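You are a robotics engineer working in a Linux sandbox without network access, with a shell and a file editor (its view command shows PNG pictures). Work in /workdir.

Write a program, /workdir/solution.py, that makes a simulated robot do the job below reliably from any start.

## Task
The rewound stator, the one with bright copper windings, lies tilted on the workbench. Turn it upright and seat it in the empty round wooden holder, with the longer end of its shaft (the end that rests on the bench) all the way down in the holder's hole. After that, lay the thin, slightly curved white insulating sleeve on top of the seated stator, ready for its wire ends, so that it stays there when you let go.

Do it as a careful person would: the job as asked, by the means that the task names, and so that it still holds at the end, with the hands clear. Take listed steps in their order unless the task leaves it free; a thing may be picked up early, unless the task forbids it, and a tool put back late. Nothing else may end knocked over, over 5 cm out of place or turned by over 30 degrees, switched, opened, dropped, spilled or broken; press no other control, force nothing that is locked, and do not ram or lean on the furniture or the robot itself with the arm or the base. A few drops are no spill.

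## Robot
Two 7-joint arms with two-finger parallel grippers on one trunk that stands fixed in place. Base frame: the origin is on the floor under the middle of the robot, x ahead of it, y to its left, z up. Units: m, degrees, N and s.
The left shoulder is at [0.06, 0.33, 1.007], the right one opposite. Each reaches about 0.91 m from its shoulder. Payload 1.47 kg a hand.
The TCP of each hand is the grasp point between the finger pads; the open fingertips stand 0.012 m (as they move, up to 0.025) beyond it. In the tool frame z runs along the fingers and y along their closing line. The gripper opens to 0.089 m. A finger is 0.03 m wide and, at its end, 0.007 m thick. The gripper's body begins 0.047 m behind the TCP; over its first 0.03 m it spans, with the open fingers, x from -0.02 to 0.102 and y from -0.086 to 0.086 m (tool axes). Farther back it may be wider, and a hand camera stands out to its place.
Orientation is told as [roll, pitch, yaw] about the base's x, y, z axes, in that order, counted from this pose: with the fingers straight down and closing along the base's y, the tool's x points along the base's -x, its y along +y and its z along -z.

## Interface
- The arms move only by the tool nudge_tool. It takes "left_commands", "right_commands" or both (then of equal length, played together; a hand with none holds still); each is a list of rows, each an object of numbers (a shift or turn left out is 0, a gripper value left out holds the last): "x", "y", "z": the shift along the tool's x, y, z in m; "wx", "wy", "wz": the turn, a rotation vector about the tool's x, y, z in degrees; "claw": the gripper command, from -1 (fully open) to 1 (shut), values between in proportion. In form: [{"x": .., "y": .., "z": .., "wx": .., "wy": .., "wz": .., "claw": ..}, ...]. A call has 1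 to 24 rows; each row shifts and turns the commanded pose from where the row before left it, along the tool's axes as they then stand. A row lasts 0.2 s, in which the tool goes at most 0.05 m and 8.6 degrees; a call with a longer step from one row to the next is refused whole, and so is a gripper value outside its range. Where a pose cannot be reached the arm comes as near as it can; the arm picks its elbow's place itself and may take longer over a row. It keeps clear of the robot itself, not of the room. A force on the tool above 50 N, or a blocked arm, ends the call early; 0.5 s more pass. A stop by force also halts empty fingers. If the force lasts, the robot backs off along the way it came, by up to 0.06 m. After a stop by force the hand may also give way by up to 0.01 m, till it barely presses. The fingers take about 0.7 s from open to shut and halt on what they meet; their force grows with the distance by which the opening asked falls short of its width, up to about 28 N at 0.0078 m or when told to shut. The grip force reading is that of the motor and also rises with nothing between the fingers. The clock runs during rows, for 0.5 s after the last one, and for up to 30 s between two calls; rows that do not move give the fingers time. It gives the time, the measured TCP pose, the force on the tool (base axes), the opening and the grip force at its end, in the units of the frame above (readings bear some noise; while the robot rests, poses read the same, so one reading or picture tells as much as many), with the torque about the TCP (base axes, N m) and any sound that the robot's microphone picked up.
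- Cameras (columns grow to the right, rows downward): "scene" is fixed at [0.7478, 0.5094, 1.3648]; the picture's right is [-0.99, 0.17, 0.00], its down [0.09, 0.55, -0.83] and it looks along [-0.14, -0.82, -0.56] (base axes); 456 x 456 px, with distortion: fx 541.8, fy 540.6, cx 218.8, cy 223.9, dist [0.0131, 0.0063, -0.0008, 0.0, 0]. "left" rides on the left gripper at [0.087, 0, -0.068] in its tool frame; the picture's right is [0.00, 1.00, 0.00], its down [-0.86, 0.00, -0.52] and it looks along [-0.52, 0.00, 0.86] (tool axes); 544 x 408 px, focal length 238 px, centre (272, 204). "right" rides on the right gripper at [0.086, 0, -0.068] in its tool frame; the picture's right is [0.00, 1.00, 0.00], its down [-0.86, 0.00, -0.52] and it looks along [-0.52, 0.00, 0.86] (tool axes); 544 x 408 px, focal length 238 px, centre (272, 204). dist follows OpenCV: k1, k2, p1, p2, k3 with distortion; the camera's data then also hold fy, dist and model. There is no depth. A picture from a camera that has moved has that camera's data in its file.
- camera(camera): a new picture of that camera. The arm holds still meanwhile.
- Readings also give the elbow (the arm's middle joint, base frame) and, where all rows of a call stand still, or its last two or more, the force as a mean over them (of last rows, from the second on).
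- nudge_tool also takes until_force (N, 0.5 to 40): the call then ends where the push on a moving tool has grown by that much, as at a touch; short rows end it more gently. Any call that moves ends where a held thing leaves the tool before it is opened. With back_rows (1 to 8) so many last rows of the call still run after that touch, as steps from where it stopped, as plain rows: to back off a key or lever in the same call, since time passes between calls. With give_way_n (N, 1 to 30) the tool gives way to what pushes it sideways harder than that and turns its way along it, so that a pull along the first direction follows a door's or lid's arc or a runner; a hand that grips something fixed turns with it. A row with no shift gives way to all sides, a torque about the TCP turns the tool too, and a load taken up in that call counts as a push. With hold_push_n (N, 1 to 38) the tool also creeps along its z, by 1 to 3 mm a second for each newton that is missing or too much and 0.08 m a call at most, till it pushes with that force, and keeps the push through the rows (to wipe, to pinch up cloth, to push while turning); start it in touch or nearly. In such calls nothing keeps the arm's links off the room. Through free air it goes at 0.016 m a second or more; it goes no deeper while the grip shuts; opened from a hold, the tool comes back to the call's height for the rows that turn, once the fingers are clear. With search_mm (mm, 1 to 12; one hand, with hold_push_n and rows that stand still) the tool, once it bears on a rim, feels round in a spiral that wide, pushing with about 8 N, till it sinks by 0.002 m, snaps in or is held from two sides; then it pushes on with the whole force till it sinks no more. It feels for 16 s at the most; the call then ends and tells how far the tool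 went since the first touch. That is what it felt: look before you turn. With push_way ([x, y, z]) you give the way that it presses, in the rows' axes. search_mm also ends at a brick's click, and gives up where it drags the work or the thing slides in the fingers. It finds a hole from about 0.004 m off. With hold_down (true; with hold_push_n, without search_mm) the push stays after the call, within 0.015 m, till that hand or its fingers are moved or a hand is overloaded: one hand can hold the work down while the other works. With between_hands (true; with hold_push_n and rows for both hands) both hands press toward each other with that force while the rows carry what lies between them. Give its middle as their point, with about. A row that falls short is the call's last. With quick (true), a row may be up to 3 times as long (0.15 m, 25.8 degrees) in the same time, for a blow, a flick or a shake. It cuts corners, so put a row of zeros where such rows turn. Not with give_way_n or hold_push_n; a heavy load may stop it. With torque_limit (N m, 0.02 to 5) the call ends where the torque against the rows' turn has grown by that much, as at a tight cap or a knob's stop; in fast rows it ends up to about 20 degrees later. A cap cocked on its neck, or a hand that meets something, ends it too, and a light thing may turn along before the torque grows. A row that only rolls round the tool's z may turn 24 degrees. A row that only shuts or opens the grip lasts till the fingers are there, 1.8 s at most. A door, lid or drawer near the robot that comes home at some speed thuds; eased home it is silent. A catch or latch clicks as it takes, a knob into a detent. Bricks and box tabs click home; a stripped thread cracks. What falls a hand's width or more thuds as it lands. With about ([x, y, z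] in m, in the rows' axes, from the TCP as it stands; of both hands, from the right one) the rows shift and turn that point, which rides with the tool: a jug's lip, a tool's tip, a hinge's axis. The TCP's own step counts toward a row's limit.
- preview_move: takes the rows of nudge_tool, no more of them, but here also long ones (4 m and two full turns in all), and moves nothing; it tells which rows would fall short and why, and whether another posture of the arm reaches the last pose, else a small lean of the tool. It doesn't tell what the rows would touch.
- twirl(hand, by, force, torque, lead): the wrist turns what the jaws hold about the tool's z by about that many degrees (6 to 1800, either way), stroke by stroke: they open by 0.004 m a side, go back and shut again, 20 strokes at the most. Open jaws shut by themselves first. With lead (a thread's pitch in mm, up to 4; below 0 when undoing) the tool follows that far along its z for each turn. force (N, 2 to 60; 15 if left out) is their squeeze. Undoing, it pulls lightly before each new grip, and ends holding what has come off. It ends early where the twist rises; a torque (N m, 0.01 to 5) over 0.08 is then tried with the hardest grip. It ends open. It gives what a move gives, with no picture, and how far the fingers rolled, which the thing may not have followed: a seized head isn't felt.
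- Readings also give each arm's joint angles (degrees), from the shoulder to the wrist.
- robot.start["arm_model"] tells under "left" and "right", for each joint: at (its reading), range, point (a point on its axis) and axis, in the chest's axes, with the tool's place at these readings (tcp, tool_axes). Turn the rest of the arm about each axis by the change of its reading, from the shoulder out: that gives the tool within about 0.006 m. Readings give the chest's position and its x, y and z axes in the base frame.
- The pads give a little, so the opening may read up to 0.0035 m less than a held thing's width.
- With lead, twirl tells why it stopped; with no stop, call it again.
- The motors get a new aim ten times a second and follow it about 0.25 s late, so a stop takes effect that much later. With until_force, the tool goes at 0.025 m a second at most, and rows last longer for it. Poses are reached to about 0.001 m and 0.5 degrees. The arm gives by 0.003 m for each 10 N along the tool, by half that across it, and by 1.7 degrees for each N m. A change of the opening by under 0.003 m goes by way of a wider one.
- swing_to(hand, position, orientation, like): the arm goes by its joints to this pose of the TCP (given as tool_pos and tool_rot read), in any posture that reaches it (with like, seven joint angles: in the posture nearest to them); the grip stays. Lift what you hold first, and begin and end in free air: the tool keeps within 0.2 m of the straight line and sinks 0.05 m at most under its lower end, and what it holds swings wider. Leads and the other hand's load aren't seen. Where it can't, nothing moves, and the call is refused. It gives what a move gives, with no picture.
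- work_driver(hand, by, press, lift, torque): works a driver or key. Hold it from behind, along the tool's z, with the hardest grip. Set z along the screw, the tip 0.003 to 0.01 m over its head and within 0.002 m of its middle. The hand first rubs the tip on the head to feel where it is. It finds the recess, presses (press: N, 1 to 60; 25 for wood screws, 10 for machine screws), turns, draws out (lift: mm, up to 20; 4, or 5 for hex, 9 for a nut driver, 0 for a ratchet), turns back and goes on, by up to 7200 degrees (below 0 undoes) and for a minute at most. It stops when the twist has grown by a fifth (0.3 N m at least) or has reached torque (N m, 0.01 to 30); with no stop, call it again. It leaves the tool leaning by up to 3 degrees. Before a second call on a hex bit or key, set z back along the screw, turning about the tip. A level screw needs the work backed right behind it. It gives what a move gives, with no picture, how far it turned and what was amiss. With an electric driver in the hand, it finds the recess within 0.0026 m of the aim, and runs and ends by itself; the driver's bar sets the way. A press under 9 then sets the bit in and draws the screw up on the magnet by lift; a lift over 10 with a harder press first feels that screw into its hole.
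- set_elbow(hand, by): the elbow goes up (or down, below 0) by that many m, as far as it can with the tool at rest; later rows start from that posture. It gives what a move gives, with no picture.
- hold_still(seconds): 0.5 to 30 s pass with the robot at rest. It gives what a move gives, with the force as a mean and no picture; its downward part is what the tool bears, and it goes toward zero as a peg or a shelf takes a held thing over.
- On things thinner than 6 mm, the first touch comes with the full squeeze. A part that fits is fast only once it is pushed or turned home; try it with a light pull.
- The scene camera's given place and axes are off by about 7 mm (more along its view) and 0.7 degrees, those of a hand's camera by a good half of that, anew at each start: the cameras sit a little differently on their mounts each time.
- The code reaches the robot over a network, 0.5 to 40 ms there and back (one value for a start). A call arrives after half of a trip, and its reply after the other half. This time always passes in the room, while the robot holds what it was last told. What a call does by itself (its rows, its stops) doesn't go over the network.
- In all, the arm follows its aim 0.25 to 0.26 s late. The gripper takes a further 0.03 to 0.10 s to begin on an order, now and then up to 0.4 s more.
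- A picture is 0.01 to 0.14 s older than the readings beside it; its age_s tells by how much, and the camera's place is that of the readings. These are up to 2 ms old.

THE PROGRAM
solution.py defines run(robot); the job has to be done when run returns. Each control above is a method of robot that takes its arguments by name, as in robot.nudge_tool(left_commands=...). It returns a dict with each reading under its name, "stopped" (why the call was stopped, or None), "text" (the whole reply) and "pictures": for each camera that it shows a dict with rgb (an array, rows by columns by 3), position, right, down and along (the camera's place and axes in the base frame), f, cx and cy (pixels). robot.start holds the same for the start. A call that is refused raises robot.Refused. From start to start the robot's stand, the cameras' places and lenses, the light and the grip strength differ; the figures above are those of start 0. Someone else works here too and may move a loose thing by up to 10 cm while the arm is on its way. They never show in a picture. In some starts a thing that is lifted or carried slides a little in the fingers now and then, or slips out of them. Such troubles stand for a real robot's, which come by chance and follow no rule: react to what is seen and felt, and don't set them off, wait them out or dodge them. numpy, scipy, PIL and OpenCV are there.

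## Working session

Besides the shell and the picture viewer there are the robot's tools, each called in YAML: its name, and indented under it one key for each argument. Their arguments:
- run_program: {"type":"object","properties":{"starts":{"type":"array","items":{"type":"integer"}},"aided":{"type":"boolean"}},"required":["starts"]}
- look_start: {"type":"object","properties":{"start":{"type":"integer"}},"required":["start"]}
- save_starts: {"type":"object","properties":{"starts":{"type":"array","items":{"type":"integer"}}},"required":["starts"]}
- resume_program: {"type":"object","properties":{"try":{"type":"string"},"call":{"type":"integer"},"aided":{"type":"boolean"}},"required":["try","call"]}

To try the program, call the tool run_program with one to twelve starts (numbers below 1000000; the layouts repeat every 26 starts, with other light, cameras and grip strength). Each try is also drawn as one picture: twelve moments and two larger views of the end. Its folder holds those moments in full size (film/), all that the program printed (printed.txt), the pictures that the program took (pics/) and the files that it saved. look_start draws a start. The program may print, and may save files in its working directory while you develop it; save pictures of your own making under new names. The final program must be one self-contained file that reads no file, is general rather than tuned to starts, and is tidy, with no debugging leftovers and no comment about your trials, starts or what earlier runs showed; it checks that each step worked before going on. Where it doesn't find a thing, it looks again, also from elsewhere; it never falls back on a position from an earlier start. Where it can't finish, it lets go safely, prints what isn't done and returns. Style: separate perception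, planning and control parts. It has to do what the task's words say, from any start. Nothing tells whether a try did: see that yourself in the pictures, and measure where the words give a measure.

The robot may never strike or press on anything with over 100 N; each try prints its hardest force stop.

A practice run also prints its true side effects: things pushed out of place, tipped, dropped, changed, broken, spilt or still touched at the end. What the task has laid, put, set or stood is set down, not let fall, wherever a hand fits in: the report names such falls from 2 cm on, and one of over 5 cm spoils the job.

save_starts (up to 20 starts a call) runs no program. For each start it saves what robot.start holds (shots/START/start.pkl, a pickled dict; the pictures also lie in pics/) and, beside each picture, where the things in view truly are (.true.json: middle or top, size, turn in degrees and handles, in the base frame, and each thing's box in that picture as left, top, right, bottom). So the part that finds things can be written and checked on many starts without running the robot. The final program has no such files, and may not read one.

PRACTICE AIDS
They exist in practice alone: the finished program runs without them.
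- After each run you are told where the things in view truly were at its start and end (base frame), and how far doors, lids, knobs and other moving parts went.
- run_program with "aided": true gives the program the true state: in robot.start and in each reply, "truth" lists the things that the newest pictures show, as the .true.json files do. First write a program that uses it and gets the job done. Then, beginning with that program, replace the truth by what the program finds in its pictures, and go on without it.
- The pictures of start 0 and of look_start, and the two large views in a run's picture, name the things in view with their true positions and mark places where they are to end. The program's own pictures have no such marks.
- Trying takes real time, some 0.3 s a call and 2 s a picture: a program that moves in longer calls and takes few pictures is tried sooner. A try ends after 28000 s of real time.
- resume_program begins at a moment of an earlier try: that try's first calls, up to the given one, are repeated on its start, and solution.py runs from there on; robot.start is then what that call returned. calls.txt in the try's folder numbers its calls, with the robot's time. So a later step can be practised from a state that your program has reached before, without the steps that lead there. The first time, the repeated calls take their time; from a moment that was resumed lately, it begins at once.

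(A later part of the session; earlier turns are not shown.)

```bash
cd /workdir; cat src/e_job.py
```

```text
# ======================================================================================
# The job
# ======================================================================================

ATTEMPTS = 7
USUAL_BENCH = 0.75  # only to aim the first pictures; the true height is measured

# Rounds of wide views, each further round from elsewhere:
# (hand, x and y aimed at, the tool's heading, lean and spin, distance).
SURVEYS = [[("left", 0.72, 0.12, -15, 35, 0, 0.45), ("left", 0.72, 0.02, -25, 45, -50, 0.42),
            ("right", 0.72, -0.25, 5, 31, 0, 0.47), ("right", 0.72, -0.15, 15, 35, 50, 0.42),
            ("right", 0.72, -0.18, 10, 58, 0, 0.42)],
           [("left", 0.72, 0.25, 0, 40, 0, 0.45), ("right", 0.72, -0.42, -15, 40, 0, 0.45),
            ("right", 0.85, -0.15, 20, 45, 0, 0.45), ("right", 0.70, -0.05, 30, 40, -40, 0.42)]]
CLOSE_SHOTS = [(60, 0.27), (33, 0.22)]  # (the tool's lean, distance): slanting, and from above
LOW_SHOT = (82, 0.30)  # this one sees under the stator's core
PARKING = {"left": Pose(np.array([0.52, 0.36, 1.10]), leaning(0, 35)),
           "right": Pose(np.array([0.52, -0.36, 1.10]), leaning(0, 35))}

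# Where to try next, across and along the closing line, when the tip lands on the hole's rim.
PECKS = 0.001 * np.array([(0, 0), (0, 1.2), (0, -1.2), (0, 0), (1.3, 0), (-1.3, 0), (0, 2.4), (0, -2.4),
                          (1.5, 1.5), (-1.5, -1.5), (1.5, -1.5), (-1.5, 1.5), (0, 3.6), (0, -3.6)])


class Scene:
    """Takes pictures from where they are needed and keeps the cameras calibrated."""

    def __init__(self, arms):
        self.arms, self.level = arms, USUAL_BENCH
        self.album = self.wide = self.survey(SURVEYS[0])
        self.level = bench_level(calibrate(self.album))

    @property
    def free_height(self):
        """A height at which the TCP passes over everything on the bench."""
        return self.level + 0.19

    def view_from(self, arm, pose):
        arm.travel(pose, self.free_height)
        if arm.opening < FULL_OPENING - 0.003:
            arm.grip(FULL_OPENING)
        return arm.look()

    def views_from(self, shots):
        """The views of those (arm, pose) shots that can be taken."""
        views = []
        for arm, pose in shots:
            try:
                views.append(self.view_from(arm, pose))
            except Trouble:
                continue
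        if not views:
            raise Trouble("no place to look from can be reached")
        return views

    def park(self, hand):
        if not self.arms[hand].is_at(PARKING[hand], 0.02):
            self.arms[hand].travel(PARKING[hand], self.free_height)

    def survey(self, shots):
        views = []
        for hand, other in (("left", "right"), ("right", "left")):
            self.park(other)
            views += self.views_from((self.arms[hand], viewpoint(np.array([x, y, self.level]), leaning(*way), distance))
                                     for who, x, y, *way, distance in shots if who == hand)
        return views

    def close_views(self, target, shots=CLOSE_SHOTS):
        self.park("left")
        arm = self.arms["right"]
        heading = arm.model.outward(target)
        views = self.views_from((arm, viewpoint(target, leaning(heading, lean), distance)) for lean, distance in shots)
        if len(self.album) < 10:
            self.album = self.album + views
            calibrate(self.album)
        return views

    def side_view(self, foot, right_poses=()):
        """The left hand's view of the holder's place, along the right hand's closing line."""
        self.park("right")
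        arm, heading = self.arms["left"], working_heading(self.arms["right"].model, foot) + 90
        target = np.r_[foot[:2], self.level + BOSS.high]
        return self.view_from(arm, plan_lookout(arm.model, target, heading, right_poses))

    def locate(self, name, find, place_of, hint, shots=CLOSE_SHOTS):
        """Find a thing in close views: by a hint, by the last wide views, or by new ones."""
        def rough_finds():
            yield hint
            yield find(self.wide)
            for survey in SURVEYS:
                self.wide = self.survey(survey)
                yield find(self.wide)

        for rough in rough_finds():
            for _ in range(2):
                found = rough and find(self.close_views(place_of(rough), shots))
                if found and norm(place_of(found) - place_of(rough)) < 0.04:
                    return found
                rough = found
        raise Trouble(f"the {name} is nowhere to be seen")


class Watch:
    """The left hand's camera, standing beside the holder while the stator is put in."""

    def __init__(self, scene):
        self.scene, self.arm = scene, scene.arms["left"]
        self.holder = self.offset = None  # offset: what is left between the two cameras' calibrations

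    def take_post(self, right_poses):
        view = self.scene.side_view(self.holder.foot, right_poses)
        if self.offset is None:
            seen = refit_holder(self.holder, [view])
            if DEBUG: note('offset', seen and self.holder.foot - seen.foot)
            if not seen or norm(seen.foot - self.holder.foot) > 0.007:
                raise Trouble("the holder is not where it was")
            self.offset = self.holder.foot - seen.foot

    def look(self):
        """A new view; the holder's place is renewed if it has moved."""
        view = self.arm.look()
        view.place = view.place + self.offset
        holder = refit_holder(self.holder, [view]) or find_holder([view], self.holder.foot[2])
        if holder and norm(holder.foot - self.holder.foot) > 0.0007:
            self.holder = holder
        if DEBUG: note('watch', self.holder.foot, holder and holder.foot - self.holder.foot)
        return view, holder is not None


class ShaftStep:
    """A step that holds the stator by its shaft."""

    def __init__(self, scene, stator, plan):
        self.scene, self.arm, self.stator, self.plan = scene, scene.arms["right"], stator, plan
        self.hold = None

    @property
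    def holding(self):
        return self.arm.opening > SHAFT.radius

    def check_grip(self):
        if not self.holding:
            raise Trouble("the stator slipped out of the fingers")

    def take(self):
        """Close in on the shaft, look once more in case it was moved, and grip it clear of its collar."""
        approach, grasp = self.plan.poses[:2]
        if not still_there(self.stator, self.scene.view_from(self.arm, approach)):
            raise Trouble("the stator is not where it was")
        self.arm.grip(APPROACH_OPENING)
        for extra in (0.0, 0.003, 0.006):
            self.arm.reach(Pose(grasp.place + extra * self.plan.end, grasp.axes), step=0.005, until_force=8)
            self.arm.grip(0.0)
            if abs(self.arm.opening - 2 * SHAFT.radius) < 0.0016:
                self.hold = hold_of(self.arm.pose, self.stator)
                return
            self.arm.grip(APPROACH_OPENING)
        raise Trouble("the fingers did not close on the shaft")


class TippingStep(ShaftStep):
    """One attempt to tip a stator that has rolled over back onto its long end."""

    def __init__(self, scene, stator, holder):
        super().__init__(scene, stator, plan_tipping(scene.arms["right"].model, stator, holder))

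    def run(self):
        self.take()
        self.arm.move(*self.plan.poses[2:], step=0.006, until_force=25)
        self.arm.grip(APPROACH_OPENING)
        self.arm.move(backed_off(self.arm.pose), step=0.015)


class SeatingStep(ShaftStep):
    """One attempt to take the loose stator, stand it up and seat it."""

    def __init__(self, scene, stator, watch, blocked_ways):
        model = scene.arms["right"].model
        super().__init__(scene, stator, plan_seating(model, stator, watch.holder, blocked_ways))
        self.watch, self.heading = watch, working_heading(model, watch.holder.foot)

    def run(self):
        self.watch.take_post(self.plan.poses)
        self.take()
        try:
            self.carry(*self.plan.path[1:])
            self.bring_over_hole()
            self.insert()
        except Trouble:
            self.put_back()
            raise
        finally:
            self.let_go()

    @property
    def stance(self):
        return held_stance(self.arm.pose, self.hold)

    def height_over(self, level):
        return self.stance.foot[2] - self.watch.holder.foot[2] - level

    def carry(self, *path, **options):
        """Move the held stator through (stance, tool axes) steps; returns whether it met something."""
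        stopped = self.arm.move(*(tool_for(self.hold, *step) for step in path), **{"step": 0.012, **options})
        self.check_grip()
        if stopped and "until_force" not in options:
            raise Blocked("the stator met something on its way")
        return bool(stopped)

    def upright_at(self, foot):
        return Stance(foot, UP), self.plan.path[-1][1]

    def over_hole(self, height, offset=(0, 0)):
        closing = direction(self.heading + 90)
        aside = offset[0] * np.cross(closing, UP) + offset[1] * closing
        return self.upright_at(mouth_of(self.watch.holder) + height * UP + aside)

    def check_hold(self, lowest_seen=0.0):
        """See how the stator sits in the fingers now; returns whether the holder is in view too."""
        self.arm.rest(1)
        self.check_grip()
        view, holder_seen = self.watch.look()
        stance = find_held(self.stance, self.arm.pose, view, lowest_seen)
        if stance:
            self.hold = hold_of(self.arm.pose, stance)
        if DEBUG: note('hold', self.hold.foot, self.hold.axis, 'tip', self.stance.foot - self.watch.holder.foot, 'axis', self.stance.axis)
        return stance is not None and holder_seen

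    def bring_over_hole(self):
        self.check_hold()
        over = self.over_hole(0.018)
        self.carry(self.upright_at(np.r_[self.stance.foot[:2], over[0].foot[2]]), over)

    def aim(self, offset):
        """Bring the tip to just above the hole, upright, correcting by what the watch sees."""
        for _ in range(6):
            if not self.check_hold():
                raise Trouble("the stator and the holder cannot be made out from the side")
            hover = self.over_hole(0.006, offset)
            miss = hover[0].foot - self.stance.foot
            if norm(miss[:2]) < 0.0008 and abs(miss[2]) < 0.004 and angle_between(self.stance.axis, UP) < 1.5:
                return
            if norm(miss[:2]) > 0.008 or miss[2] > 0.004:
                high = self.over_hole(0.014, offset)
                self.carry(self.upright_at(np.r_[self.stance.foot[:2], high[0].foot[2]]), high)
            self.carry(hover, step=0.008)

    def lower(self, depth, step, force):
        """Lower the stator straight down until it meets something; returns whether it did."""
        touched = self.arm.feel_down(depth, step, force)
        self.check_grip()
        return touched

    def insert(self):
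        """Feel the tip into the hole and lower it till it stands on the bottom."""
        for offset in PECKS:
            self.aim(offset)
            if not self.lower(self.height_over(BOSS.high) + 0.008, 0.0015, 4):
                break
            if DEBUG: note('peck failed', offset, self.height_over(BOSS.high))
            self.arm.move(raised(self.arm.pose, 0.006), step=0.004)
        else:
            raise Trouble("the shaft does not find the hole")
        for force in (6, 12, 18):
            touched = self.lower(self.height_over(HOLE.low) + 0.008, 0.003, force)
            if touched and self.height_over(HOLE.low) > 0.004:
                self.check_hold(BOSS.high)
            if DEBUG: note('bottom', touched, self.height_over(HOLE.low))
            if touched and self.height_over(HOLE.low) < 0.005:
                return
        raise Trouble("the shaft sticks in the hole")

    def put_back(self):
        """Lay a stator that is still held back on the bench, the way it came."""
        if not self.holding:
            return
        stand = self.plan.path[-1][0].foot
        if norm((self.stance.foot - stand)[:2]) > 0.02:
            height = self.over_hole(0.018)[0].foot[2]
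            self.carry(*(self.upright_at(np.r_[foot[:2], height]) for foot in (self.stance.foot, stand)))
        done = np.argmin([angle_between(stance.axis, self.stance.axis) for stance, _ in self.plan.path])
        self.carry(*self.plan.path[done::-1], until_force=15)

    def let_go(self):
        self.arm.grip(APPROACH_OPENING)
        self.arm.move(raised(self.arm.pose, 0.045), step=0.015)


class SleeveStep:
    """One attempt to pinch the sleeve and lay it on the seated stator."""

    def __init__(self, scene, sleeve, stator, wires):
        self.scene, self.arm = scene, scene.arms["right"]
        self.sleeve, self.stator, self.wires = sleeve, stator, wires
        self.pinch = None

    def run(self):
        self.close_in()
        self.take()
        try:
            self.lay()
        except Trouble:
            self.put_back()
            raise
        finally:
            self.let_go()

    @property
    def holding(self):
        """The pads give so much that the sleeve may read as a fraction of its width."""
        return self.arm.opening > 0.0003

    def close_in(self):
        """Bring the hand over the sleeve, following it if it has been moved."""
        for _ in range(3):
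            self.pinch = plan_pick(self.arm.model, self.sleeve, self.stator)
            view = self.scene.view_from(self.arm, raised(self.pinch.pose, 0.03))
            seen = find_sleeve([view], self.sleeve.middle[2], self.sleeve.middle)
            if not seen:
                break
            shift = seen.middle - self.sleeve.middle
            if DEBUG: note('sleeve', self.sleeve.middle, 'seen', shift, 'pitch', self.pinch.pitch, 'open', self.pinch.opening, 'bank', np.degrees(np.arcsin(self.pinch.pose.axes[2, 1])))
            if abs(shift @ direction(seen.heading + 90)) < 0.003 and norm(shift) < 0.008:
                return
            self.sleeve = seen
        raise Trouble("the sleeve is not where it was")

    def touch_down(self, pose):
        """Lower the hand to about this pose until it meets something; returns whether it did."""
        self.arm.reach(raised(pose, 0.014), 0.0015, step=0.005, until_force=6)
        return self.arm.feel_down(0.022, 0.0015, 3)

    def take(self):
        """Narrow the fingers and feel for the bench again before shutting, so that both tips are low."""
        self.arm.grip(self.pinch.opening)
        self.touch_down(self.pinch.pose)
        self.arm.grip(NARROW_OPENING)
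        self.arm.feel_down(0.005, 0.001, 3)
        self.arm.grip(0.0)
        if DEBUG: note('pinch', self.arm.pose.place - self.pinch.pose.place, self.arm.opening)
        if not self.holding or self.arm.opening > NARROW_OPENING:
            self.let_go()
            raise Trouble("the fingers did not close on the sleeve")

    def carry_over(self, pose):
        """Carry the sleeve straight up and across, so that it stays above the bench."""
        for way in (self.arm.pose, pose):
            stopped = self.arm.move(carrying_pose(self.arm.model, way, self.stator), step=0.015)
            if not self.holding:
                raise Trouble("the sleeve slipped out of the fingers")
            if stopped:
                raise Trouble("the sleeve met something on its way")

    def lay(self):
        """Bring the sleeve over the stator, following that if it has been moved, and set it down."""
        for _ in range(3):
            place = plan_laying(self.arm.model, self.pinch, self.stator, self.wires)
            if DEBUG: note('lay at', heading_of(place.place + FINGERTIP * place.axes[:, 2] - self.stator.foot), np.degrees(np.arcsin(place.axes[2, :2])).round().tolist(), (self.wires[::20] * 1000).round().astype(int).tolist())
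            self.carry_over(place)
            seen = find_upright([self.arm.look()], self.scene.level)
            if DEBUG: note('before laying', seen and seen.foot - self.stator.foot)
            if not seen or norm(seen.foot - self.stator.foot) < 0.006:
                break
            self.stator = seen
        touched = self.touch_down(place)
        if DEBUG: note('laid', self.arm.pose.place - place.place, self.arm.opening)
        if not touched:
            raise Trouble("the top of the stator is not where it was")

    def put_back(self):
        """Lay a sleeve that is still held back where it was taken."""
        if self.holding:
            self.carry_over(self.pinch.pose)
            self.touch_down(self.pinch.pose)

    def let_go(self):
        self.arm.grip(RELEASE_OPENING)
        self.arm.move(raised(self.arm.pose, 0.04), step=0.008)


class Job:
    """The two steps of the job, each of which can be tried again until its result is seen."""

    def __init__(self, robot):
        self.arms = {hand: Arm(robot, hand) for hand in ("left", "right")}
        self.stator = self.sleeve = self.seated = self.top_views = None
        self.blocked_ways = []

    @cached_property
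    def scene(self):
        return Scene(self.arms)

    @cached_property
    def watch(self):
        return Watch(self.scene)

    def locate_stator(self):
        self.stator = self.scene.locate("stator", lambda views: find_stator(views, self.scene.level),
                                        core_of, self.stator, [LOW_SHOT] + CLOSE_SHOTS)
        if DEBUG: note('stator', self.stator.foot + 0.061 * self.stator.axis, heading_of(self.stator.axis), tilt_of(self.stator), versus_truth(self.arms['right'].robot, self.stator))

    def locate_holder(self):
        """Find the holder anew, unless the stator covers the place where it was last seen."""
        last = self.watch.holder
        if last is None or norm((core_of(self.stator) - last.foot)[:2]) > CORE.radius + BASE.radius:
            self.watch.holder = self.scene.locate("empty holder", lambda views: find_holder(views, self.scene.level),
                                                  mouth_of, last)
            if DEBUG: note('holder', self.watch.holder.foot, 'level', self.scene.level)
            self.scene.level = self.watch.holder.foot[2]

    def locate_sleeve(self):
        """Find the sleeve on the bench or, failing that, on something low."""
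        def find(views):
            return next(filter(None, (find_sleeve(views, self.scene.level + prop + SLEEVE_RADIUS) for prop in PROPS)), None)

        self.sleeve = self.scene.locate("sleeve", find, lambda sleeve: sleeve.middle, self.sleeve)

    def stator_stands_at(self, seat):
        """Look from above: does the stator stand upright at about this place?"""
        self.top_views = self.scene.close_views(seat.foot + WINDINGS.high * UP)
        found = find_upright(self.top_views, self.scene.level)
        if DEBUG: note('stands', found and found.foot - seat.foot)
        self.seated = found or self.seated
        return found is not None

    def stator_is_seated(self):
        """Look from above and from the side: does the stator stand in the holder, all the way down?"""
        if not self.watch.holder or not self.stator_stands_at(seat_of(self.watch.holder)):
            return False
        view = self.scene.side_view(self.seated.foot)
        return holder_shows_under(self.seated, view) and gap_under(self.seated, view) < 0.006

    def tip_back(self):
        """Tip a stator back that has rolled over; one on its rim may also be taken as it is."""
        try:
            TippingStep(self.scene, self.stator, self.watch.holder).run()
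        except Trouble:
            if tilt_of(self.stator) > ON_RIM + 12:
                raise
        self.locate_stator()

    def seat_stator(self):
        if self.stator_is_seated():
            return
        self.locate_stator()
        self.locate_holder()
        if tilt_of(self.stator) > ON_RIM - 12:
            self.tip_back()
        step = SeatingStep(self.scene, self.stator, self.watch, self.blocked_ways)
        try:
            step.run()
        except Blocked:
            self.blocked_ways.append(step.plan.poses[0].axes[:, 2])
            raise
        if not self.stator_is_seated():
            raise Trouble("the stator is not seen all the way down in the holder")

    def sleeve_is_laid(self):
        """Look at the stator from above: does the sleeve lie on it?"""
        if not self.stator_stands_at(self.seated):
            raise Trouble("the stator is no longer seen in the holder")
        top = self.seated.foot + (WINDINGS.high + SLEEVE_RADIUS) * UP
        sleeve = find_sleeve(self.top_views, top[2], top, CORE.radius)
        if DEBUG: note('sleeve on top', sleeve and sleeve.middle - top)
        return sleeve is not None and norm(sleeve.middle - top) < WINDINGS.radius

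    def lay_sleeve(self):
        if self.sleeve and self.sleeve_is_laid():
            return
        wires = wire_evidence(self.top_views[-1], self.seated)
        self.locate_sleeve()
        SleeveStep(self.scene, self.sleeve, self.seated, wires).run()
        if not self.sleeve_is_laid():
            raise Trouble("the sleeve is not seen on top of the stator")

    def clear_hands(self):
        for hand, arm in self.arms.items():
            try:
                arm.travel(PARKING[hand], PARKING[hand].place[2] - 0.12)
            except Trouble as trouble:
                print(f"The {hand} hand is not parked: {trouble}.")


def succeeds(step):
    """Run a step until it works, a few times at the most."""
    for _ in range(ATTEMPTS):
        try:
            step()
            return True
        except Trouble as trouble:
            print(f"Trouble: {trouble}.")
    return False


def run(robot):
    job = Job(robot)
    if not succeeds(job.seat_stator):
        print("Not done: the stator is not seated, and the sleeve is not laid on it.")
    elif not succeeds(job.lay_sleeve):
        print("Not done: the sleeve is not lying on the seated stator.")
    else:
        print("Done: the stator is seated and the sleeve lies on top of it.")
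    job.clear_hands()
```

```bash
cd /workdir; cat src/b_perception.py
```

```text
# ======================================================================================
# Perception: from pictures to the places of the bench, holder, stator and sleeve
# ======================================================================================

WORK_AREA = ((0.40, 1.05), (-0.65, 0.45))  # the x and y ranges that are searched

# Colours as (log red/green, log green/blue, log brightness): usual value and spread.
MATERIALS = {"copper": ((0.60, 0.31, 4.4), (0.12, 0.11, 0.6)),
             "iron": ((0.16, 0.12, 4.5), (0.07, 0.08, 0.5)),
             "steel": ((0.18, 0.07, 4.5), (0.11, 0.10, 0.8)),
             "wood": ((0.23, 0.39, 5.05), (0.06, 0.08, 0.35)),
             "shade": ((0.40, 0.60, 3.5), (0.25, 0.40, 0.55))}

# Where a camera's own open fingers stand in its picture: right half, in focal lengths.
OWN_FINGER = np.array([[0, 0.66], [0.30, 0.66], [0.32, 0.11], [0.52, 0.11], [0.89, 0.48],
                       [1.15, 0.64], [1.15, 0.9], [0, 0.9]])
OWN_FINGER_MIDDLE = np.array([[0.48, 0.28], [0.56, 0.36], [0.76, 0.68], [0.60, 0.68]])


def colours(rgb, blur=1.0):
    red, green, blue = np.log(cv2.GaussianBlur(rgb.astype(np.float32), (0, 0), blur) + 6).transpose(2, 0, 1)
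    return np.dstack([red - green, green - blue, (red + green + blue) / 3])


def mirrored_mask(picture, polygon):
    mask = np.zeros(picture["rgb"].shape[:2], np.uint8)
    for side in (-1, 1):
        corners = polygon * [side, 1] * picture["f"] + [picture["cx"], picture["cy"]]
        cv2.fillPoly(mask, [corners.astype(np.int32)], 1)
    return mask


def sample(image, pixels):
    """The image's values at these pixels; zero outside it."""
    rows = pixels.reshape(-1, pixels.shape[-2], 2).astype(np.float32)
    values = [cv2.remap(image, rows[i:i + 30000], None, cv2.INTER_LINEAR) for i in range(0, len(rows), 30000)]
    return np.concatenate(values).reshape(pixels.shape[:-1] + image.shape[2:])


class Camera:
    """A hand camera's own errors: how it sits on its mount, and its colour cast."""

    def __init__(self, picture):
        self.mount = np.zeros(6)  # a shift and a turn, in the camera's axes
        grey = colours(picture["rgb"])[mirrored_mask(picture, OWN_FINGER_MIDDLE) > 0]
        self.cast = np.clip(np.median(grey, 0), -0.15, 0.15) * np.float32([1, 1, 0])


class View:
    """One picture of a hand camera, with the geometry and the maps derived from it."""

    def __init__(self, picture, camera):
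        self.rgb, self.camera, self.focal = picture["rgb"], camera, picture["f"]
        self.centre = np.array([picture["cx"], picture["cy"]]) - 0.5
        self.free = 1 - mirrored_mask(picture, OWN_FINGER).astype(np.float32)
        axes = np.array([picture["right"], picture["down"], picture["along"]]).T
        self.given = Pose(np.array(picture["position"]), Rotation.from_matrix(axes).as_matrix())
        self.apply_mount()

    def apply_mount(self):
        shift, twist = np.split(self.camera.mount, 2)
        self.place = self.given.place + self.given.axes @ shift
        self.axes = self.given.axes @ Rotation.from_rotvec(twist, degrees=True).as_matrix()

    def project(self, points):
        local = (points - self.place) @ self.axes
        return self.centre + self.focal * local[..., :2] / np.maximum(local[..., 2:], 1e-3)

    def rays(self, pixels):
        return np.c_[(pixels - self.centre) / self.focal, np.ones(len(pixels))] @ self.axes.T

    @cached_property
    def likeness(self):
        """For each material, how much each pixel looks like it (0 to 1)."""
        colour = colours(self.rgb) - self.camera.cast
        maps = {name: np.exp(-0.5 * norm((colour - usual) / spread) ** 2).astype(np.float32)
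                for name, (usual, spread) in MATERIALS.items()}
        detail = colour[..., 2] - cv2.GaussianBlur(colour[..., 2], (0, 0), 2.5)
        roughness = cv2.GaussianBlur(detail ** 2, (0, 0), 2.5)
        maps["copper"] *= roughness / (roughness + 0.04 ** 2)
        maps["not wood"] = 1 - maps["wood"]
        return maps

    @cached_property
    def logs(self):
        """The log of the weakest colour, which is high on white things, and of green."""
        image = np.log(cv2.GaussianBlur(self.rgb.astype(np.float32), (0, 0), 0.6) + 20)
        return {"white": image.min(2), "green": image[..., 1].copy()}

    @cached_property
    def gradients(self):
        """The slopes of lightness and of two colour differences, along columns and rows."""
        mix = np.float32([[0.3, 0.5, 0.2], [1.0, -1.0, 0.0], [0.3, 0.3, -0.6]])
        image = cv2.GaussianBlur(self.rgb.astype(np.float32) @ mix.T, (0, 0), 0.6)
        return [cv2.Scharr(image, -1, dx, 1 - dx, scale=1 / 32) for dx in (1, 0)]

    @cached_property
    def keypoints(self):
        sift = cv2.SIFT_create(2000, contrastThreshold=0.015, enable_precise_upscale=True)
        grey = cv2.cvtColor(self.rgb, cv2.COLOR_RGB2GRAY)
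        found, looks = sift.detectAndCompute(grey, self.free.astype(np.uint8))
        if not found:
            return np.zeros((0, 2)), np.zeros((0, 128), np.float32)
        small = np.array([k.size < 9 for k in found])
        return np.array([k.pt for k in found])[small], np.sqrt(looks / looks.sum(1, keepdims=True))[small]


# ---- Calibration and the bench ----

def epipolar_gaps(a, b, in_a, in_b):
    """By how many pixels the rays of matched points miss each other."""
    ray_a, ray_b, baseline = a.rays(in_a), b.rays(in_b), b.place - a.place
    line_a, line_b = np.cross(baseline, ray_b), np.cross(baseline, ray_a)
    scale = np.hypot(norm(line_a @ a.axes[:, :2]), norm(line_b @ b.axes[:, :2]))
    return a.focal * np.sum(ray_a * line_a, -1) / (scale + 1e-12)


def match_views(views):
    """(view, view, pixels, pixels) for each pair of views that share keypoints."""
    pairs = []
    for a, b in combinations(views, 2):
        (in_a, looks_a), (in_b, looks_b) = a.keypoints, b.keypoints
        if min(len(in_a), len(in_b)) < 2 or norm(a.place - b.place) < 0.03:
            continue
        normals = unit(np.cross(b.place - a.place, a.rays(in_a)))
        possible = np.abs(normals @ b.rays(in_b).T) * b.focal < 15
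        distances = np.where(possible, 2 - 2 * looks_a @ looks_b.T, 2.0)
        best, second = np.partition(distances, 1, axis=1)[:, :2].T
        in_b = in_b[distances.argmin(1)]
        good = (best < 0.55 * second) & (best < 0.25)
        if good.sum() >= 10:
            pairs.append((a, b, in_a[good], in_b[good]))
    return pairs


def calibrate(views):
    """Find each camera's mount error from matched points, and return those points."""
    pairs = match_views(views)
    if not pairs:
        raise Trouble("the pictures share nothing to calibrate the cameras on")
    cameras = list(dict.fromkeys(view.camera for view in views))
    usual = np.repeat([0.004, 0.4], 3)

    def residuals(errors):
        for camera, error in zip(cameras, errors.reshape(-1, 6)):
            camera.mount = error * usual
        for view in views:
            view.apply_mount()
        return np.concatenate([epipolar_gaps(*pair) for pair in pairs] + [0.3 * errors])

    errors = np.concatenate([camera.mount / usual for camera in cameras])
    for tolerance in (3.0, 1.0, 0.4):
        errors = least_squares(residuals, errors, loss="cauchy", f_scale=tolerance, ftol=1e-5).x
    residuals(errors)
    return np.concatenate([triangulate(*pair) for pair in pairs])


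def triangulate(a, b, in_a, in_b):
    ray_a, ray_b = a.rays(in_a), b.rays(in_b)
    across = np.cross(ray_a, ray_b)
    reach = np.sum(np.cross(b.place - a.place, ray_b) * across, -1) / (norm(across) ** 2 + 1e-12)
    good = (np.abs(epipolar_gaps(a, b, in_a, in_b)) < 0.6) & (norm(across) > 0.15) & (reach > 0)
    return (a.place + reach[:, None] * ray_a)[good]


def bench_level(points):
    """The height at which most of the points in the work area lie."""
    (x0, x1), (y0, y1) = WORK_AREA
    heights = points[np.all((points > [x0, y0, 0.4]) & (points < [x1, y1, 1.0]), 1), 2]
    if len(heights) < 30:
        raise Trouble("no bench is in view")
    near = np.abs(heights[:, None] - heights) < 0.003
    return np.median(heights[near[near.sum(1).argmax()]])


# ---- Turned parts: a coarse search by colour, then a fit of the outline ----

def grid(xs, ys, height):
    return np.stack(np.broadcast_arrays(xs[None, :], ys[:, None], height), -1)


def peaks(field, count, apart):
    """The indices of the highest values that lie some cells apart."""
    field, found = field.copy(), []
    for _ in range(count):
        row, column = np.unravel_index(field.argmax(), field.shape)
        found.append((row, column))
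        field[max(row - apart, 0):row + apart + 1, max(column - apart, 0):column + apart + 1] = -np.inf
    return found


def likely_places(views, material, height, count=5):
    """Places at this height around which all views show much of a material."""
    places = grid(*(np.arange(low, high, 0.005) for low, high in WORK_AREA), height)
    seen = np.array([sample(view.free, view.project(places)) for view in views])
    like = np.array([sample(view.likeness[material], view.project(places)) for view in views])
    field = cv2.GaussianBlur((seen * like).sum(0) / (seen.sum(0) + 0.5), (0, 0), 4)
    return np.array([places[index] for index in peaks(field, count, 10)])


def colour_match(part, stances, views):
    """How well the views show the part's colours at each of many stances (0 to 1)."""
    like, seen = np.zeros((2, len(part.patches), len(stances.foot)))
    for view in views:
        axes = frame(stances.axis, view.place - stances.foot)
        eye = (view.place - stances.foot)[:, None] @ axes
        for i, (material, points) in enumerate(part.patches):
            pixels = view.project(stances.foot[:, None] + points @ axes.transpose(0, 2, 1))
            weight = sample(view.free, pixels) * ~part.hides(points, eye)
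            like[i] += np.sum(weight * sample(view.likeness[material], pixels), 1)
            seen[i] += np.sum(weight, 1)
    return np.exp(np.log(like / (seen + 1) + 0.01).mean(0))


def best_by_colour(part, stances, views):
    scores = colour_match(part, stances, views)
    best = scores.argmax()
    return Stance(stances.foot[best], stances.axis[best]), scores[best]


EDGE_STEP = 0.25
EDGE_OFFSETS = np.arange(-16, 16.1, EDGE_STEP)  # pixels across an outline


def edge_profiles(part, heights, stance_of, values, steps, view):
    """The edge strength across each outline point, and how each value shifts that point."""
    def pixels(points, at):
        foot, axis = stance_of(at)
        return view.project(foot + points @ frame(axis, view.place - foot).T)

    foot, axis = stance_of(values)
    eye = (view.place - foot) @ frame(axis, view.place - foot)
    points, tangents = part.outline(eye, 2 * norm(eye) / view.focal)
    at = pixels(points, values)
    along = unit(pixels(points + 1e-4 * tangents, values) - at)
    across = along[:, ::-1] * [1, -1]
    shifts = [np.sum((pixels(points, values + 0.1 * step) - at) * across, 1) * 10 for step in np.diag(steps)]
    lines = at[:, None] + EDGE_OFFSETS[:, None] * across[:, None]
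    slopes = np.stack([sample(image, lines) for image in view.gradients], -1)
    strong, skew = (norm(np.einsum("pocd,pd->poc", slopes, way)) for way in (across, along))
    strength = np.maximum(strong - 0.5 * skew, 0)
    strength /= cv2.dilate(strength, np.ones((1, 13))) + 3.0
    seen = (sample(view.free, at) > 0.5) & (points[:, 2] >= heights[0]) & (points[:, 2] <= heights[1])
    return strength[seen], np.array(shifts).T[seen]


def climb(score, count, tries=1200):
    """The values, each of about unit size, that score best, by a narrowing random search."""
    chance, best = np.random.default_rng(0), np.zeros(count)
    for width in 0.5 ** np.arange(6):
        values = best + width * chance.normal(size=(tries, count))
        scores = score(values)
        best = values[scores.argmax()]
    return best, scores.max()


def fit_outline(part, stance_of, spread, views, heights=(-1.0, 1.0)):
    """Lay the part's outline on the views' edges; returns the stance and its support (0 to 1).

    stance_of maps a few values, zero at the first guess, to a stance; spread tells how
    far off each may be. Only the outline between the given heights of the part is used.
    """
    def support_of(tries):
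        columns = np.rint((tries @ shifts.T - EDGE_OFFSETS[0]) / EDGE_STEP).astype(int)
        return profiles[np.arange(len(profiles)), np.clip(columns, 0, len(EDGE_OFFSETS) - 1)].mean(1)

    values = np.zeros(len(spread))
    for steps in np.outer([1.0, 0.35, 0.12], spread):
        found = [edge_profiles(part, heights, stance_of, values, steps, view) for view in views]
        profiles, shifts = (np.concatenate(arrays) for arrays in zip(*found))
        if len(profiles) < 30:
            return stance_of(values), 0.0
        best, support = climb(support_of, len(spread))
        values = values + best * steps
    return stance_of(values), support


def best_of(fits):
    return max(fits, key=lambda fit: fit[1])


def nearby(places, reach, step):
    offsets = np.arange(-reach, reach + step / 2, step)
    return (places[:, None] + grid(offsets, offsets, 0.0).reshape(-1, 3)).reshape(-1, 3)


def find_holder(views, level):
    """The empty holder's stance, or None."""
    feet = nearby(likely_places(views, "wood", level + BASE.high, 8), 0.024, 0.003) - BASE.high * UP
    guess, score = best_by_colour(HOLDER, Stance(feet, np.tile(UP, (len(feet), 1))), views)
    if DEBUG: print('holder', round(score, 2), end=' ')
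    return refit_holder(guess, views) if score > 0.3 else None


def refit_holder(guess, views):
    """The holder's stance close to a guess, or None; one view cannot tell its height."""
    spread = [0.003, 0.003, 0.002 * (len(views) > 1)]
    stance, support = fit_outline(HOLDER, lambda v: Stance(guess.foot + v, UP), spread, views)
    if DEBUG: print('holderfit', round(support, 2), end=' ')
    return stance if support > 0.5 else None


def find_upright(views, level):
    """The stance of the stator if it stands upright, taken to be at the height of its seat, or None."""
    places = likely_places(views, "copper", level + HOLE.low + WINDINGS.high, 3)
    feet = nearby(places, 0.042, 0.003) - WINDINGS.high * UP
    guess, score = best_by_colour(STATOR, Stance(feet, np.tile(UP, (len(feet), 1))), views)
    stance, support = fit_outline(STATOR, lambda v: Stance(guess.foot + v, UP), [0.002, 0.002, 0.0], views)
    if DEBUG: print('seated', round(score, 2), round(support, 2), end=' ')
    return stance if score > 0.3 and support > 0.35 else None


def holder_shows_under(stator, side_view):
    """Whether the holder's outline shows right beneath the upright stator."""
    foot = holder_under(stator).foot
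    seen, support = fit_outline(FILLED_HOLDER, lambda v: Stance(foot + v, UP), [0.002, 0.002, 0.0], [side_view])
    if DEBUG: print('under', round(support, 2), round(1000 * norm(seen.foot - foot), 1), end=' ')
    return support > 0.43 and norm(seen.foot - foot) < 0.012


def gap_under(seated, side_view):
    """How far the upright stator stands above the height of its seat, as seen from the side."""
    fits = [fit_outline(STATOR, lambda v: Stance(seated.foot + gap * UP + v, UP), [0.0005, 0.0005, 0.003],
                        [side_view], (CORE.low - 0.002, SHAFT.high)) for gap in np.arange(0, 0.04, 0.008)]
    stance, _ = best_of(fits)
    if DEBUG: print('gap', round((stance.foot[2] - seated.foot[2]) * 1000, 1), [round(float(s), 2) for f, s in fits], end=' ')
    return stance.foot[2] - seated.foot[2]


def tilted_stances(places, level, tilts, props):
    """Stators with their cores over these places, at these tilts, on the bench or on props."""
    feet, axes = [], []
    for tilt, prop in product(tilts, props):
        cores = places * [1, 1, 0] + (level + prop + core_height(tilt)) * UP
        for axis in direction(np.arange(0, 360, 15 if tilt > 5 else 360), tilt):
            feet.append(cores - CORE_MIDDLE * axis)
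            axes.append(np.tile(axis, (len(places), 1)))
    return Stance(np.concatenate(feet), np.concatenate(axes))


def fit_loose(guess, views, propped=False):
    """Fit the loose stator near a guess; returns the stance and a score of outline and colours."""
    def stance_of(v):
        return stator_at(core_of(guess) + v[:3], direction(heading_of(guess.axis) + v[3], tilt_of(guess) + v[4]))

    depth = (0.004 if propped else 0.002) * (len(views) > 1)
    stance, support = fit_outline(STATOR, stance_of, [0.003, 0.003, depth, 5.0, 4.0 * propped], views)
    colour = colour_match(STATOR, Stance(stance.foot[None], stance.axis[None]), views)[0]
    return stance, support + 0.4 * colour - 0.05 * propped


def fit_resting(views, level, places, tilts, props=(0.0,)):
    """The best (stance, score) of the stator over these places, at about these tilts and props."""
    guess, _ = best_by_colour(STATOR, tilted_stances(places, level, tilts, props), views)
    places = nearby(core_of(guess)[None], 0.004, 0.004)
    guess, colour = best_by_colour(STATOR, tilted_stances(places, level, tilts, props), views)
    return fit_loose(guess, views, propped=len(props) > 1) if colour > 0.1 else (guess, 0.0)


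def right_way_round(stance, score, views):
    """The fitted stance or its reverse, which differs from it only by the extra length of the long end."""
    tilt = min((LYING, ON_RIM, UPSIDE_DOWN), key=lambda resting: abs(180 - tilt_of(stance) - resting))
    reverse = stator_at(core_of(stance), direction(heading_of(-stance.axis), tilt))
    fits = []
    for (foot, axis), score in ((stance, score), fit_loose(reverse, views, propped=True)):
        _, long_end = fit_outline(STATOR, lambda v: Stance(foot + v, axis), [0.0005] * 3, views, (0.0, 0.022))
        fits.append((Stance(foot, axis), score + 0.3 * max(0.3, long_end)))
    if DEBUG: print('way', [(round(tilt_of(s)), round(100 * f)) for s, f in fits], end=' ')
    return best_of(fits)[0]


def find_stator(views, level):
    """The stance of the stator resting on the bench in any way, or on something low, or None."""
    places = likely_places(views, "copper", level + 0.05, 3)
    fits = [fit_resting(views, level, nearby(places, 0.04, 0.004), [ON_TIP], [prop]) for prop in PROPS[:2]]
    fits += [fit_resting(views, level, nearby(places, 0.032, 0.008), [tilt]) for tilt in (LYING, ON_RIM, UPSIDE_DOWN)]
    places = nearby(core_of(best_of(fits)[0])[None], 0.016, 0.008)
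    fits += [fit_resting(views, level, places, tilts, PROPS) for tilts in ((12, 24), (35, 45, 56), (68, 80))]
    if DEBUG: print('fits', [(round(tilt_of(s)), round(100 * f)) for s, f in fits], end=' ')
    stance, score = best_of(fits)
    return right_way_round(stance, score, views) if score > 0.52 else None


def still_there(stator, view):
    """Whether a view shows the stator where it is thought to be."""
    seen, score = fit_loose(stator, [view])
    shift = norm(seen.foot - stator.foot + GRIP_HEIGHT * (seen.axis - stator.axis))
    if DEBUG: print('still', round(score, 2), round(shift * 1000, 1), end=' ')
    return score > 0.45 and shift < 0.005


def find_held(guess, tool, view, lowest=0.0):
    """The held stator's stance, or None. It can only slide and swing between the pads.

    Below the height lowest, the shaft is taken to be out of sight.
    """
    def moved(stance, pivot, slide, shift, swing):
        axis = turn(tool.axes[:, 1], swing) @ stance.axis
        side = np.cross(tool.axes[:, 1], stance.axis)
        return Stance(stance.foot + (pivot - slide) * stance.axis + shift * side - pivot * axis, axis)

    fits = []
    for slide, swing in product((0.0, 0.007, 0.014), (-7, 0, 7)):
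        start = moved(guess, GRIP_HEIGHT, slide, 0.0, swing)
        fits.append(fit_outline(STATOR, lambda v: moved(start, CORE_MIDDLE, *v), [0.002, 0.002, 2.0],
                                [view], (lowest, COLLAR.high - 0.003)))
    stance, support = best_of(fits)
    if DEBUG: print('held', round(support, 2), round(max([0]+[f[1] for f in fits if norm(f[0].foot - stance.foot) > 0.004]), 2), end=' ')
    return stance if support > 0.3 else None


# ---- Thin things: the sleeve and the wire ends ----

def ridge(views, channel, points, side):
    """By how much a channel is brighter at these points than on both sides, and the views' count."""
    total = seen = 0
    for view in views:
        middle, left, right = (sample(view.logs[channel], view.project(points + k * side)) for k in (0, 1, -1))
        free = np.minimum(*(sample(view.free, view.project(points + k * side)) for k in (1, -1))) > 0.99
        total, seen = total + free * np.clip(middle - np.maximum(left, right), 0, 1), seen + free
    return total / (seen + 0.3)


def sleeve_match(sleeves, views):
    """How clearly each sleeve shows as a white line of the right length."""
    points, left = sleeve_line(sleeves, np.r_[np.linspace(-0.95, 0.95, 12), -1.15, 1.15])
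    line = np.sqrt(ridge(views, "white", points, 2.2 * SLEEVE_RADIUS * left))
    body, beyond = line[..., :-2], line[..., -2:]
    return body.mean(-1) - 0.5 * body.std(-1) - 0.25 * beyond.mean(-1)


def find_sleeve(views, height, around=None, reach=0.12):
    """The sleeve whose middle line lies at about this height, or None."""
    area = WORK_AREA if around is None else around[:2, None] + [-reach, reach]
    places = grid(*(np.arange(low, high, 0.002) for low, high in area), height)
    thin = np.max([ridge(views, "white", places, 2.2 * SLEEVE_RADIUS * direction(h)) for h in (0, 60, 120)], 0)
    places = places.reshape(-1, 3)[np.argsort(thin, None)[-1500:]]
    index, heading, bow = np.array(list(product(range(len(places)), range(0, 180, 9), (-1, 1)))).T
    best = sleeve_match(Sleeve(places[index], heading, bow * SLEEVE_BOW), views).argmax()

    def varied(v):
        return Sleeve(places[index[best]] + v[..., :3] * [0.002, 0.002, 0.001 * (len(views) > 1)],
                      heading[best] + 4 * v[..., 3], bow[best] * SLEEVE_BOW + 0.001 * v[..., 4])

    values, score = climb(lambda v: sleeve_match(varied(v), views), 5, 500)
    if DEBUG: print('sleeve', round(score, 2), end=' ')
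    return varied(values) if score > 0.5 else None


def wire_evidence(view, stator):
    """For each whole degree of heading round the upright stator, how much a wire shows there."""
    outward, steps = direction(np.arange(360)), np.arange(-14, 15)
    radii = WIRE_RADIUS + np.arange(-0.006, 0.0061, 0.0004)
    points = stator.foot + WIRE_HEIGHT * UP + radii[:, None, None] * outward
    line = np.minimum(ridge([view], "green", points, 0.002 * outward), 0.25)
    runs = np.array([[np.roll(line, (round(slope * k), k), (0, 1)) for k in steps] for slope in (-0.3, -0.15, 0, 0.15, 0.3)])
    return np.maximum(runs.mean(1) - runs.std(1), 0).max((0, 1)) ** 2 + 1e-6
```

```bash
cd /workdir; cat src/d_control.py; cat dev/debug_tail.py; cat dev/x_drop.py; cat dev/o.sh; cat dev/t19.py; cat dev/t20.py; cat dev/lib.py
```

```text
# ======================================================================================
# Control: moving the arms and the fingers
# ======================================================================================

ROWS_PER_CALL = 24


class Arm:
    """One arm, with its gripper and its camera."""

    def __init__(self, robot, hand):
        self.robot, self.hand, self.reply = robot, hand, robot.start
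        self.model = Kinematics(robot.start, hand)
        self.camera = Camera(robot.start["pictures"][hand])

    def reading(self, name):
        return np.array(self.reply[f"{self.hand}_{name}"], float)

    @property
    def pose(self):
        axes = Rotation.from_euler("xyz", self.reading("tool_rot"), degrees=True).as_matrix() @ FINGERS_DOWN
        return Pose(self.reading("tool_pos"), axes)

    @property
    def opening(self):
        return float(self.reading("grip_width"))

    def is_at(self, pose, tolerance=0.003):
        here = self.pose
        return norm(pose.place - here.place) < tolerance and norm(turn_vector(pose.axes @ here.axes.T)) < 2

    def look(self):
        return View(self.robot.camera(camera=self.hand)["pictures"][self.hand], self.camera)

    def play(self, rows, **options):
        """Play the rows; returns why the arm stopped early, or None."""
        for first in range(0, len(rows), ROWS_PER_CALL):
            commands = {f"{self.hand}_commands": rows[first:first + ROWS_PER_CALL]}
            self.reply = self.robot.nudge_tool(**commands, **options)
            if self.reply["stopped"]:
                return self.reply["stopped"]
        return None

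    def rest(self, rows=2):
        """Let the arm settle and renew its readings."""
        self.play([{}] * rows)

    def grip(self, opening):
        self.play([{"claw": float(np.clip(1 - 2 * opening / FULL_OPENING, -1, 1))}])

    def rows_through(self, poses, step):
        rows, last = [], self.pose
        for pose in poses:
            shift, twist = pose.place - last.place, turn_vector(last.axes.T @ pose.axes)
            count = int(max(norm(shift) / step, norm(twist) / 7.0)) + 1
            for i in range(count):
                axes = last.axes @ Rotation.from_rotvec(twist * i / count, degrees=True).as_matrix()
                values = np.r_[shift @ axes, twist] / count
                rows.append(dict(zip(("x", "y", "z", "wx", "wy", "wz"), values.tolist())))
            last = pose
        return rows

    def move(self, *poses, step=0.03, until_force=None):
        """Go straight through the poses; returns why the arm stopped early, or None."""
        options = {"until_force": until_force} if until_force else {}
        return self.play(self.rows_through(poses, step) + [{}], **options)

    def reach(self, pose, tolerance=0.001, **options):
        """Go straight to a pose through free air, and correct what is left."""
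        for _ in range(3):
            if self.move(pose, **options):
                raise Blocked(f"the {self.hand} hand was stopped on its way")
            if self.is_at(pose, tolerance):
                return
        if not self.is_at(pose):
            raise Trouble(f"the {self.hand} hand fell short of its aim")

    def feel_down(self, depth, step, force):
        """Go straight down, by this depth at most; returns whether something was met."""
        return bool(self.move(raised(self.pose, -depth), step=step, until_force=force))

    def rise_to(self, height):
        """Draw the hand up, and a little towards the shoulder, if it is below this height."""
        here = self.pose
        if here.place[2] < height - 0.005:
            self.move(self.model.drawn_up(here, height))

    def swing(self, pose):
        """Go to a pose by the joints, in an easy posture if there is a way to it."""
        joints = self.model.solve(pose)
        if joints is None:
            raise Trouble(f"a pose is out of the {self.hand} arm's reach")
        angles = Rotation.from_matrix(pose.axes @ FINGERS_DOWN).as_euler("xyz", degrees=True)
        for posture in ({"like": joints.tolist()}, {}):
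            try:
                self.reply = self.robot.swing_to(hand=self.hand, position=pose.place.tolist(),
                                                 orientation=angles.tolist(), **posture)
                return
            except self.robot.Refused:
                continue
        raise Trouble(f"the {self.hand} arm finds no way to a pose")

    def travel(self, pose, height):
        """Go to a pose, crossing over at this height at least and feeling the way down from there."""
        self.rise_to(height)
        self.swing(self.model.drawn_up(pose, height))
        self.reach(pose, 0.003, until_force=10 if pose.place[2] < height else None)


DEBUG = True
import builtins as _b, pickle as _p
_out = None
def print(*a, **k):
    _b.print(*a, **k, file=_out); _out.flush()
    if a and isinstance(a[0], str) and a[0].startswith(('Trouble', 'Done', 'Not done', 'The ')): _b.print(*a)
def note(*a):
    print(*[(np.round(x * 1000, 1).tolist() if isinstance(x, np.ndarray) and np.abs(x).max() < 2 else round(float(x), 4) if isinstance(x, float) else x) for x in a])
class _Spy:
    def __init__(s, r): s.r = r; s.start = r.start; s.Refused = r.Refused; s.log = []; s.n = 0
    def __getattr__(s, name):
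        def f(**k):
            s.n += 1
            try: r = getattr(s.r, name)(**k)
            except s.r.Refused as e:
                print('#', s.n, name, 'REFUSED', str(e)[:200]); raise
            s.log.append((name, k, r)); h = k.get('hand') or k.get('camera') or ('left' if 'left_commands' in k else 'right')
            if name == 'camera': print('#', s.n, 'camera', h, end=' ')
            else:
                extra = [l[:110] for l in r['text'].split('\n') if 'reach' in l or 'heard' in l or 'clear' in l]
                print('#', s.n, r['time_s'], name[:5], h[0], len(k.get(h + '_commands', [])), [round(1000 * x) for x in r[h + '_tool_pos']], [round(x) for x in r[h + '_joint angles']], 'w', r[h + '_grip_width'], 'Fz', r[h + '_contact_force'][2], (r['stopped'] or '')[:70], *extra)
            return r
        return f
_run = run
def run(robot):
    global _out
    _out = open('out.txt', 'w'); spy = _Spy(robot)
    try: _run(spy)
    finally: _p.dump((robot.start, spy.log), open('log.pkl', 'wb'))
def versus_truth(spy, stator):
    for n, k, r in spy.log[::-1]:
        if n == 'camera':
            for t in r.get('truth') or []:
                if t['name'] == 'rewound stator':
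                    return 'TRUE %s yaw %s tilt %s err %s' % (t['centre'], t['yaw'], t.get('tilt'), np.round((stator.foot + .061 * stator.axis - t['centre']) * 1000, 1))
            return ''

import time as _t
_rng = np.random.default_rng(int(_t.time() * 1000) % 2 ** 31); _drops = [0]
_real = SeatingStep.run
ATTEMPTS = 9
def _dropping(self):
    if _drops[0] >= 2: return _real(self)
    _drops[0] += 1
    self.watch.take_post(self.plan.poses); self.take()
    over = self.over_hole(0.018); last = self.plan.path[-1][0].foot
    path = self.plan.path[1:] + [self.upright_at(np.r_[last[:2], over[0].foot[2]]), over]
    poses = [tool_for(self.hold, *s) for s in path]
    rows = self.arm.rows_through(poses, 0.012); n0 = len(self.arm.rows_through(poses[:-2], 0.012))
    k = int(_rng.integers(n0 - 3, len(rows) - 1))
    rows = rows[:k + 3]; rows[k]['claw'] = 1 - 2 * 0.0135 / FULL_OPENING
    self.arm.play(rows[:k - 4]); self.arm.play(rows[k - 4:]); self.arm.rest(3)
    note('DROP at row', k - n0, 'tip', self.stance.foot - self.watch.holder.foot)
    self.let_go(); raise Trouble('dropped on purpose')
SeatingStep.run = _dropping
Job.lay_sleeve = lambda self: None
#!/bin/bash
# notes only
sed -E 's/# [0-9]+ [0-9.]+ (nudge|swing) [lr] [0-9]+ \[[^]]*\] \[[^]]*\] w [0-9.-]+ Fz [0-9.-]+ *//; s/camera //; s/the force on the tool changed by.*/force/' /workdir/runs/$1/out.txt | grep -v '^ *$'
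from lib import *
S.DEBUG=False
st,log,V,C=spied('runs/018_start101')
K=S.Kinematics(st,'right'); L=S.Kinematics(st,'left')
from multiprocessing import Pool
def one(a):
    Hxy,off,hd,tilt,prop=a; H=S.Stance(np.array([*Hxy,.76]),S.UP)
    ax=S.direction(hd,tilt); T=S.Stance(H.foot+[*off,prop+S.core_height(tilt)]-.073*ax,ax); t=time.time(); o=[a]
    for f in ((lambda:S.plan_tipping(K,T,H)),(lambda:S.plan_seating(K,T,H,[]))):
        try:
            p=f(); g=p.poses[1]
            o+=['| slant',round(S.angle_between(g.axes[:,2],-p.end)),'z',g.axes[:,2],'ytilt',round(g.axes[2,1],2),'strain',round(K.strain(p.poses),2),round(time.time()-t,1)]
        except S.Trouble as e: o+=['| no']
    return ' '.join(map(str,o))
A=[((.775,-.16),(dx,-.11),hd,tilt,0) for dx in (.01,.06) for tilt in (90,137) for hd in list(range(8,360,45))+[30,-15]]
with Pool(2) as p:
    for r in p.imap(one,A): print(r)
from lib import *
from collections import Counter
S.DEBUG=False
st,log,V,C=spied('runs/018_start101')
K=S.Kinematics(st,'right')
H=S.Stance(np.array([.775,-.16,.76]),S.UP)
for hd,tilt in ((8,90),(8,137),(98,137),(188,137)):
    ax=S.direction(hd,tilt); T=S.Stance(H.foot+[.01,-.124,S.core_height(tilt)]-.073*ax,ax); ud=S.upside_down(T)
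    end=S.Stance(S.core_of(T)+.073*ax,-ax) if ud else T; solid=S.STATOR.surface(T); print(hd,tilt)
    for slant in (90,84,72,60,45,30):
        row=''
        for roll in range(-180,180,20):
            g=S.shaft_grasp(end,roll,slant)
            if g.axes[2,2]>-.1: row+=' .'; continue
            if S.clearance(g,.05,solid)<.004: row+=' c'; continue
            path=S.tilting(T,g.axes,66) if ud else S.uprighting(T,g.axes,S.working_heading(K,H.foot),H)
            hold=S.hold_of(g,T); poses=[S.Pose(g.place-.055*g.axes[:,2],g.axes)]+[S.tool_for(hold,*s) for s in path[::4]]
            if min(S.lowest(p,.05) for p in poses)<.766: row+=' l'; continue
            r=[K.solve(p) is None for p in poses]
            row+=' %d'%r.index(True) if any(r) else ' +'
        print('  ',slant,row)
import sys, types, pickle, glob, time, numpy as np, cv2
sys.path.insert(0,'/workdir/dev')
from sheet import sheet
np.set_printoptions(suppress=True, linewidth=220, precision=2)
def build(debug=True):
    m=types.ModuleType('S'); m.DEBUG=debug
    for f in sorted(glob.glob('/workdir/src/[a-z]_*.py')): exec(compile(open(f).read(),f,'exec'),m.__dict__)
    return m
S=build()
def load(d):
    st,log=pickle.load(open(d+'/log.pkl','rb')); L={}
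    for n,r in log: L.setdefault(n,r)
    return st,L,log
def truth(r,name):
    for t in r['truth']:
        if t['name']==name: return t
def tstator(r):
    t=truth(r,'rewound stator'); a=S.direction(t['yaw']-90,t['tilt']); return S.Stance(np.array(t['centre'])-0.061*a,a)
def tholder(r):
    H=np.array(truth(r,'right stator holder hole')['top']); H[2]=0.76; return S.Stance(H,S.UP)
def views(st,L):
    C={h:S.Camera(st['pictures'][h]) for h in ('left','right')}
    return {n:S.View(p,C[h]) for n,r in L.items() for h,p in r['pictures'].items() if h in C}
def overlay(v,items,centre,half=70,size=390):
    u=v.project(centre); u=np.round(u)+.5; k=size/(2*half)
    im=cv2.resize(cv2.getRectSubPix(v.rgb,(2*half,2*half),(float(u[0]),float(u[1])))[...,::-1],(size,size),interpolation=cv2.INTER_CUBIC)
    for part,s,col in items:
        if s is None: continue
        A=S.frame(s.axis,v.place-s.foot); p,_=part.outline((v.place-s.foot)@A,0.003)
        for q in (v.project(s.foot+p@A.T)-u)*k+size/2-.5: cv2.circle(im,tuple(np.round(q*16).astype(int)),12,col,-1,cv2.LINE_AA,4)
    return im
def cached(d):
    st,L,log=load(d); C={h:S.Camera(st['pictures'][h]) for h in ('left','right')}
    for h,m in pickle.load(open('dev/mounts.pkl','rb'))[d].items(): C[h].mount=m
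    return st,L,log,{n:S.View(p,C[h]) for n,r in L.items() for h,p in r['pictures'].items() if h in C},C
def spied(d):
    st,log=pickle.load(open(d+'/log.pkl','rb')); C={h:S.Camera(st['pictures'][h]) for h in ('left','right')}
    V={i+1:S.View(r['pictures'][k['camera']],C[k['camera']]) for i,(n,k,r) in enumerate(log) if n=='camera'}
    return st,log,V,C
def calibrated(d):
    st,log,V,C=spied(d); S.calibrate(list(V.values())[:9])
    for v in V.values(): v.apply_mount()
    return st,log,V,C
def show(V,keys,cols=3,scale=.8):
    ims=[]
    for k in keys:
        im=V[k].rgb[...,::-1].copy(); cv2.putText(im,str(k),(3,18),0,0.7,(0,255,255),2); ims.append(im)
    sheet(ims,cols,'view/sheet.png',scale)
```

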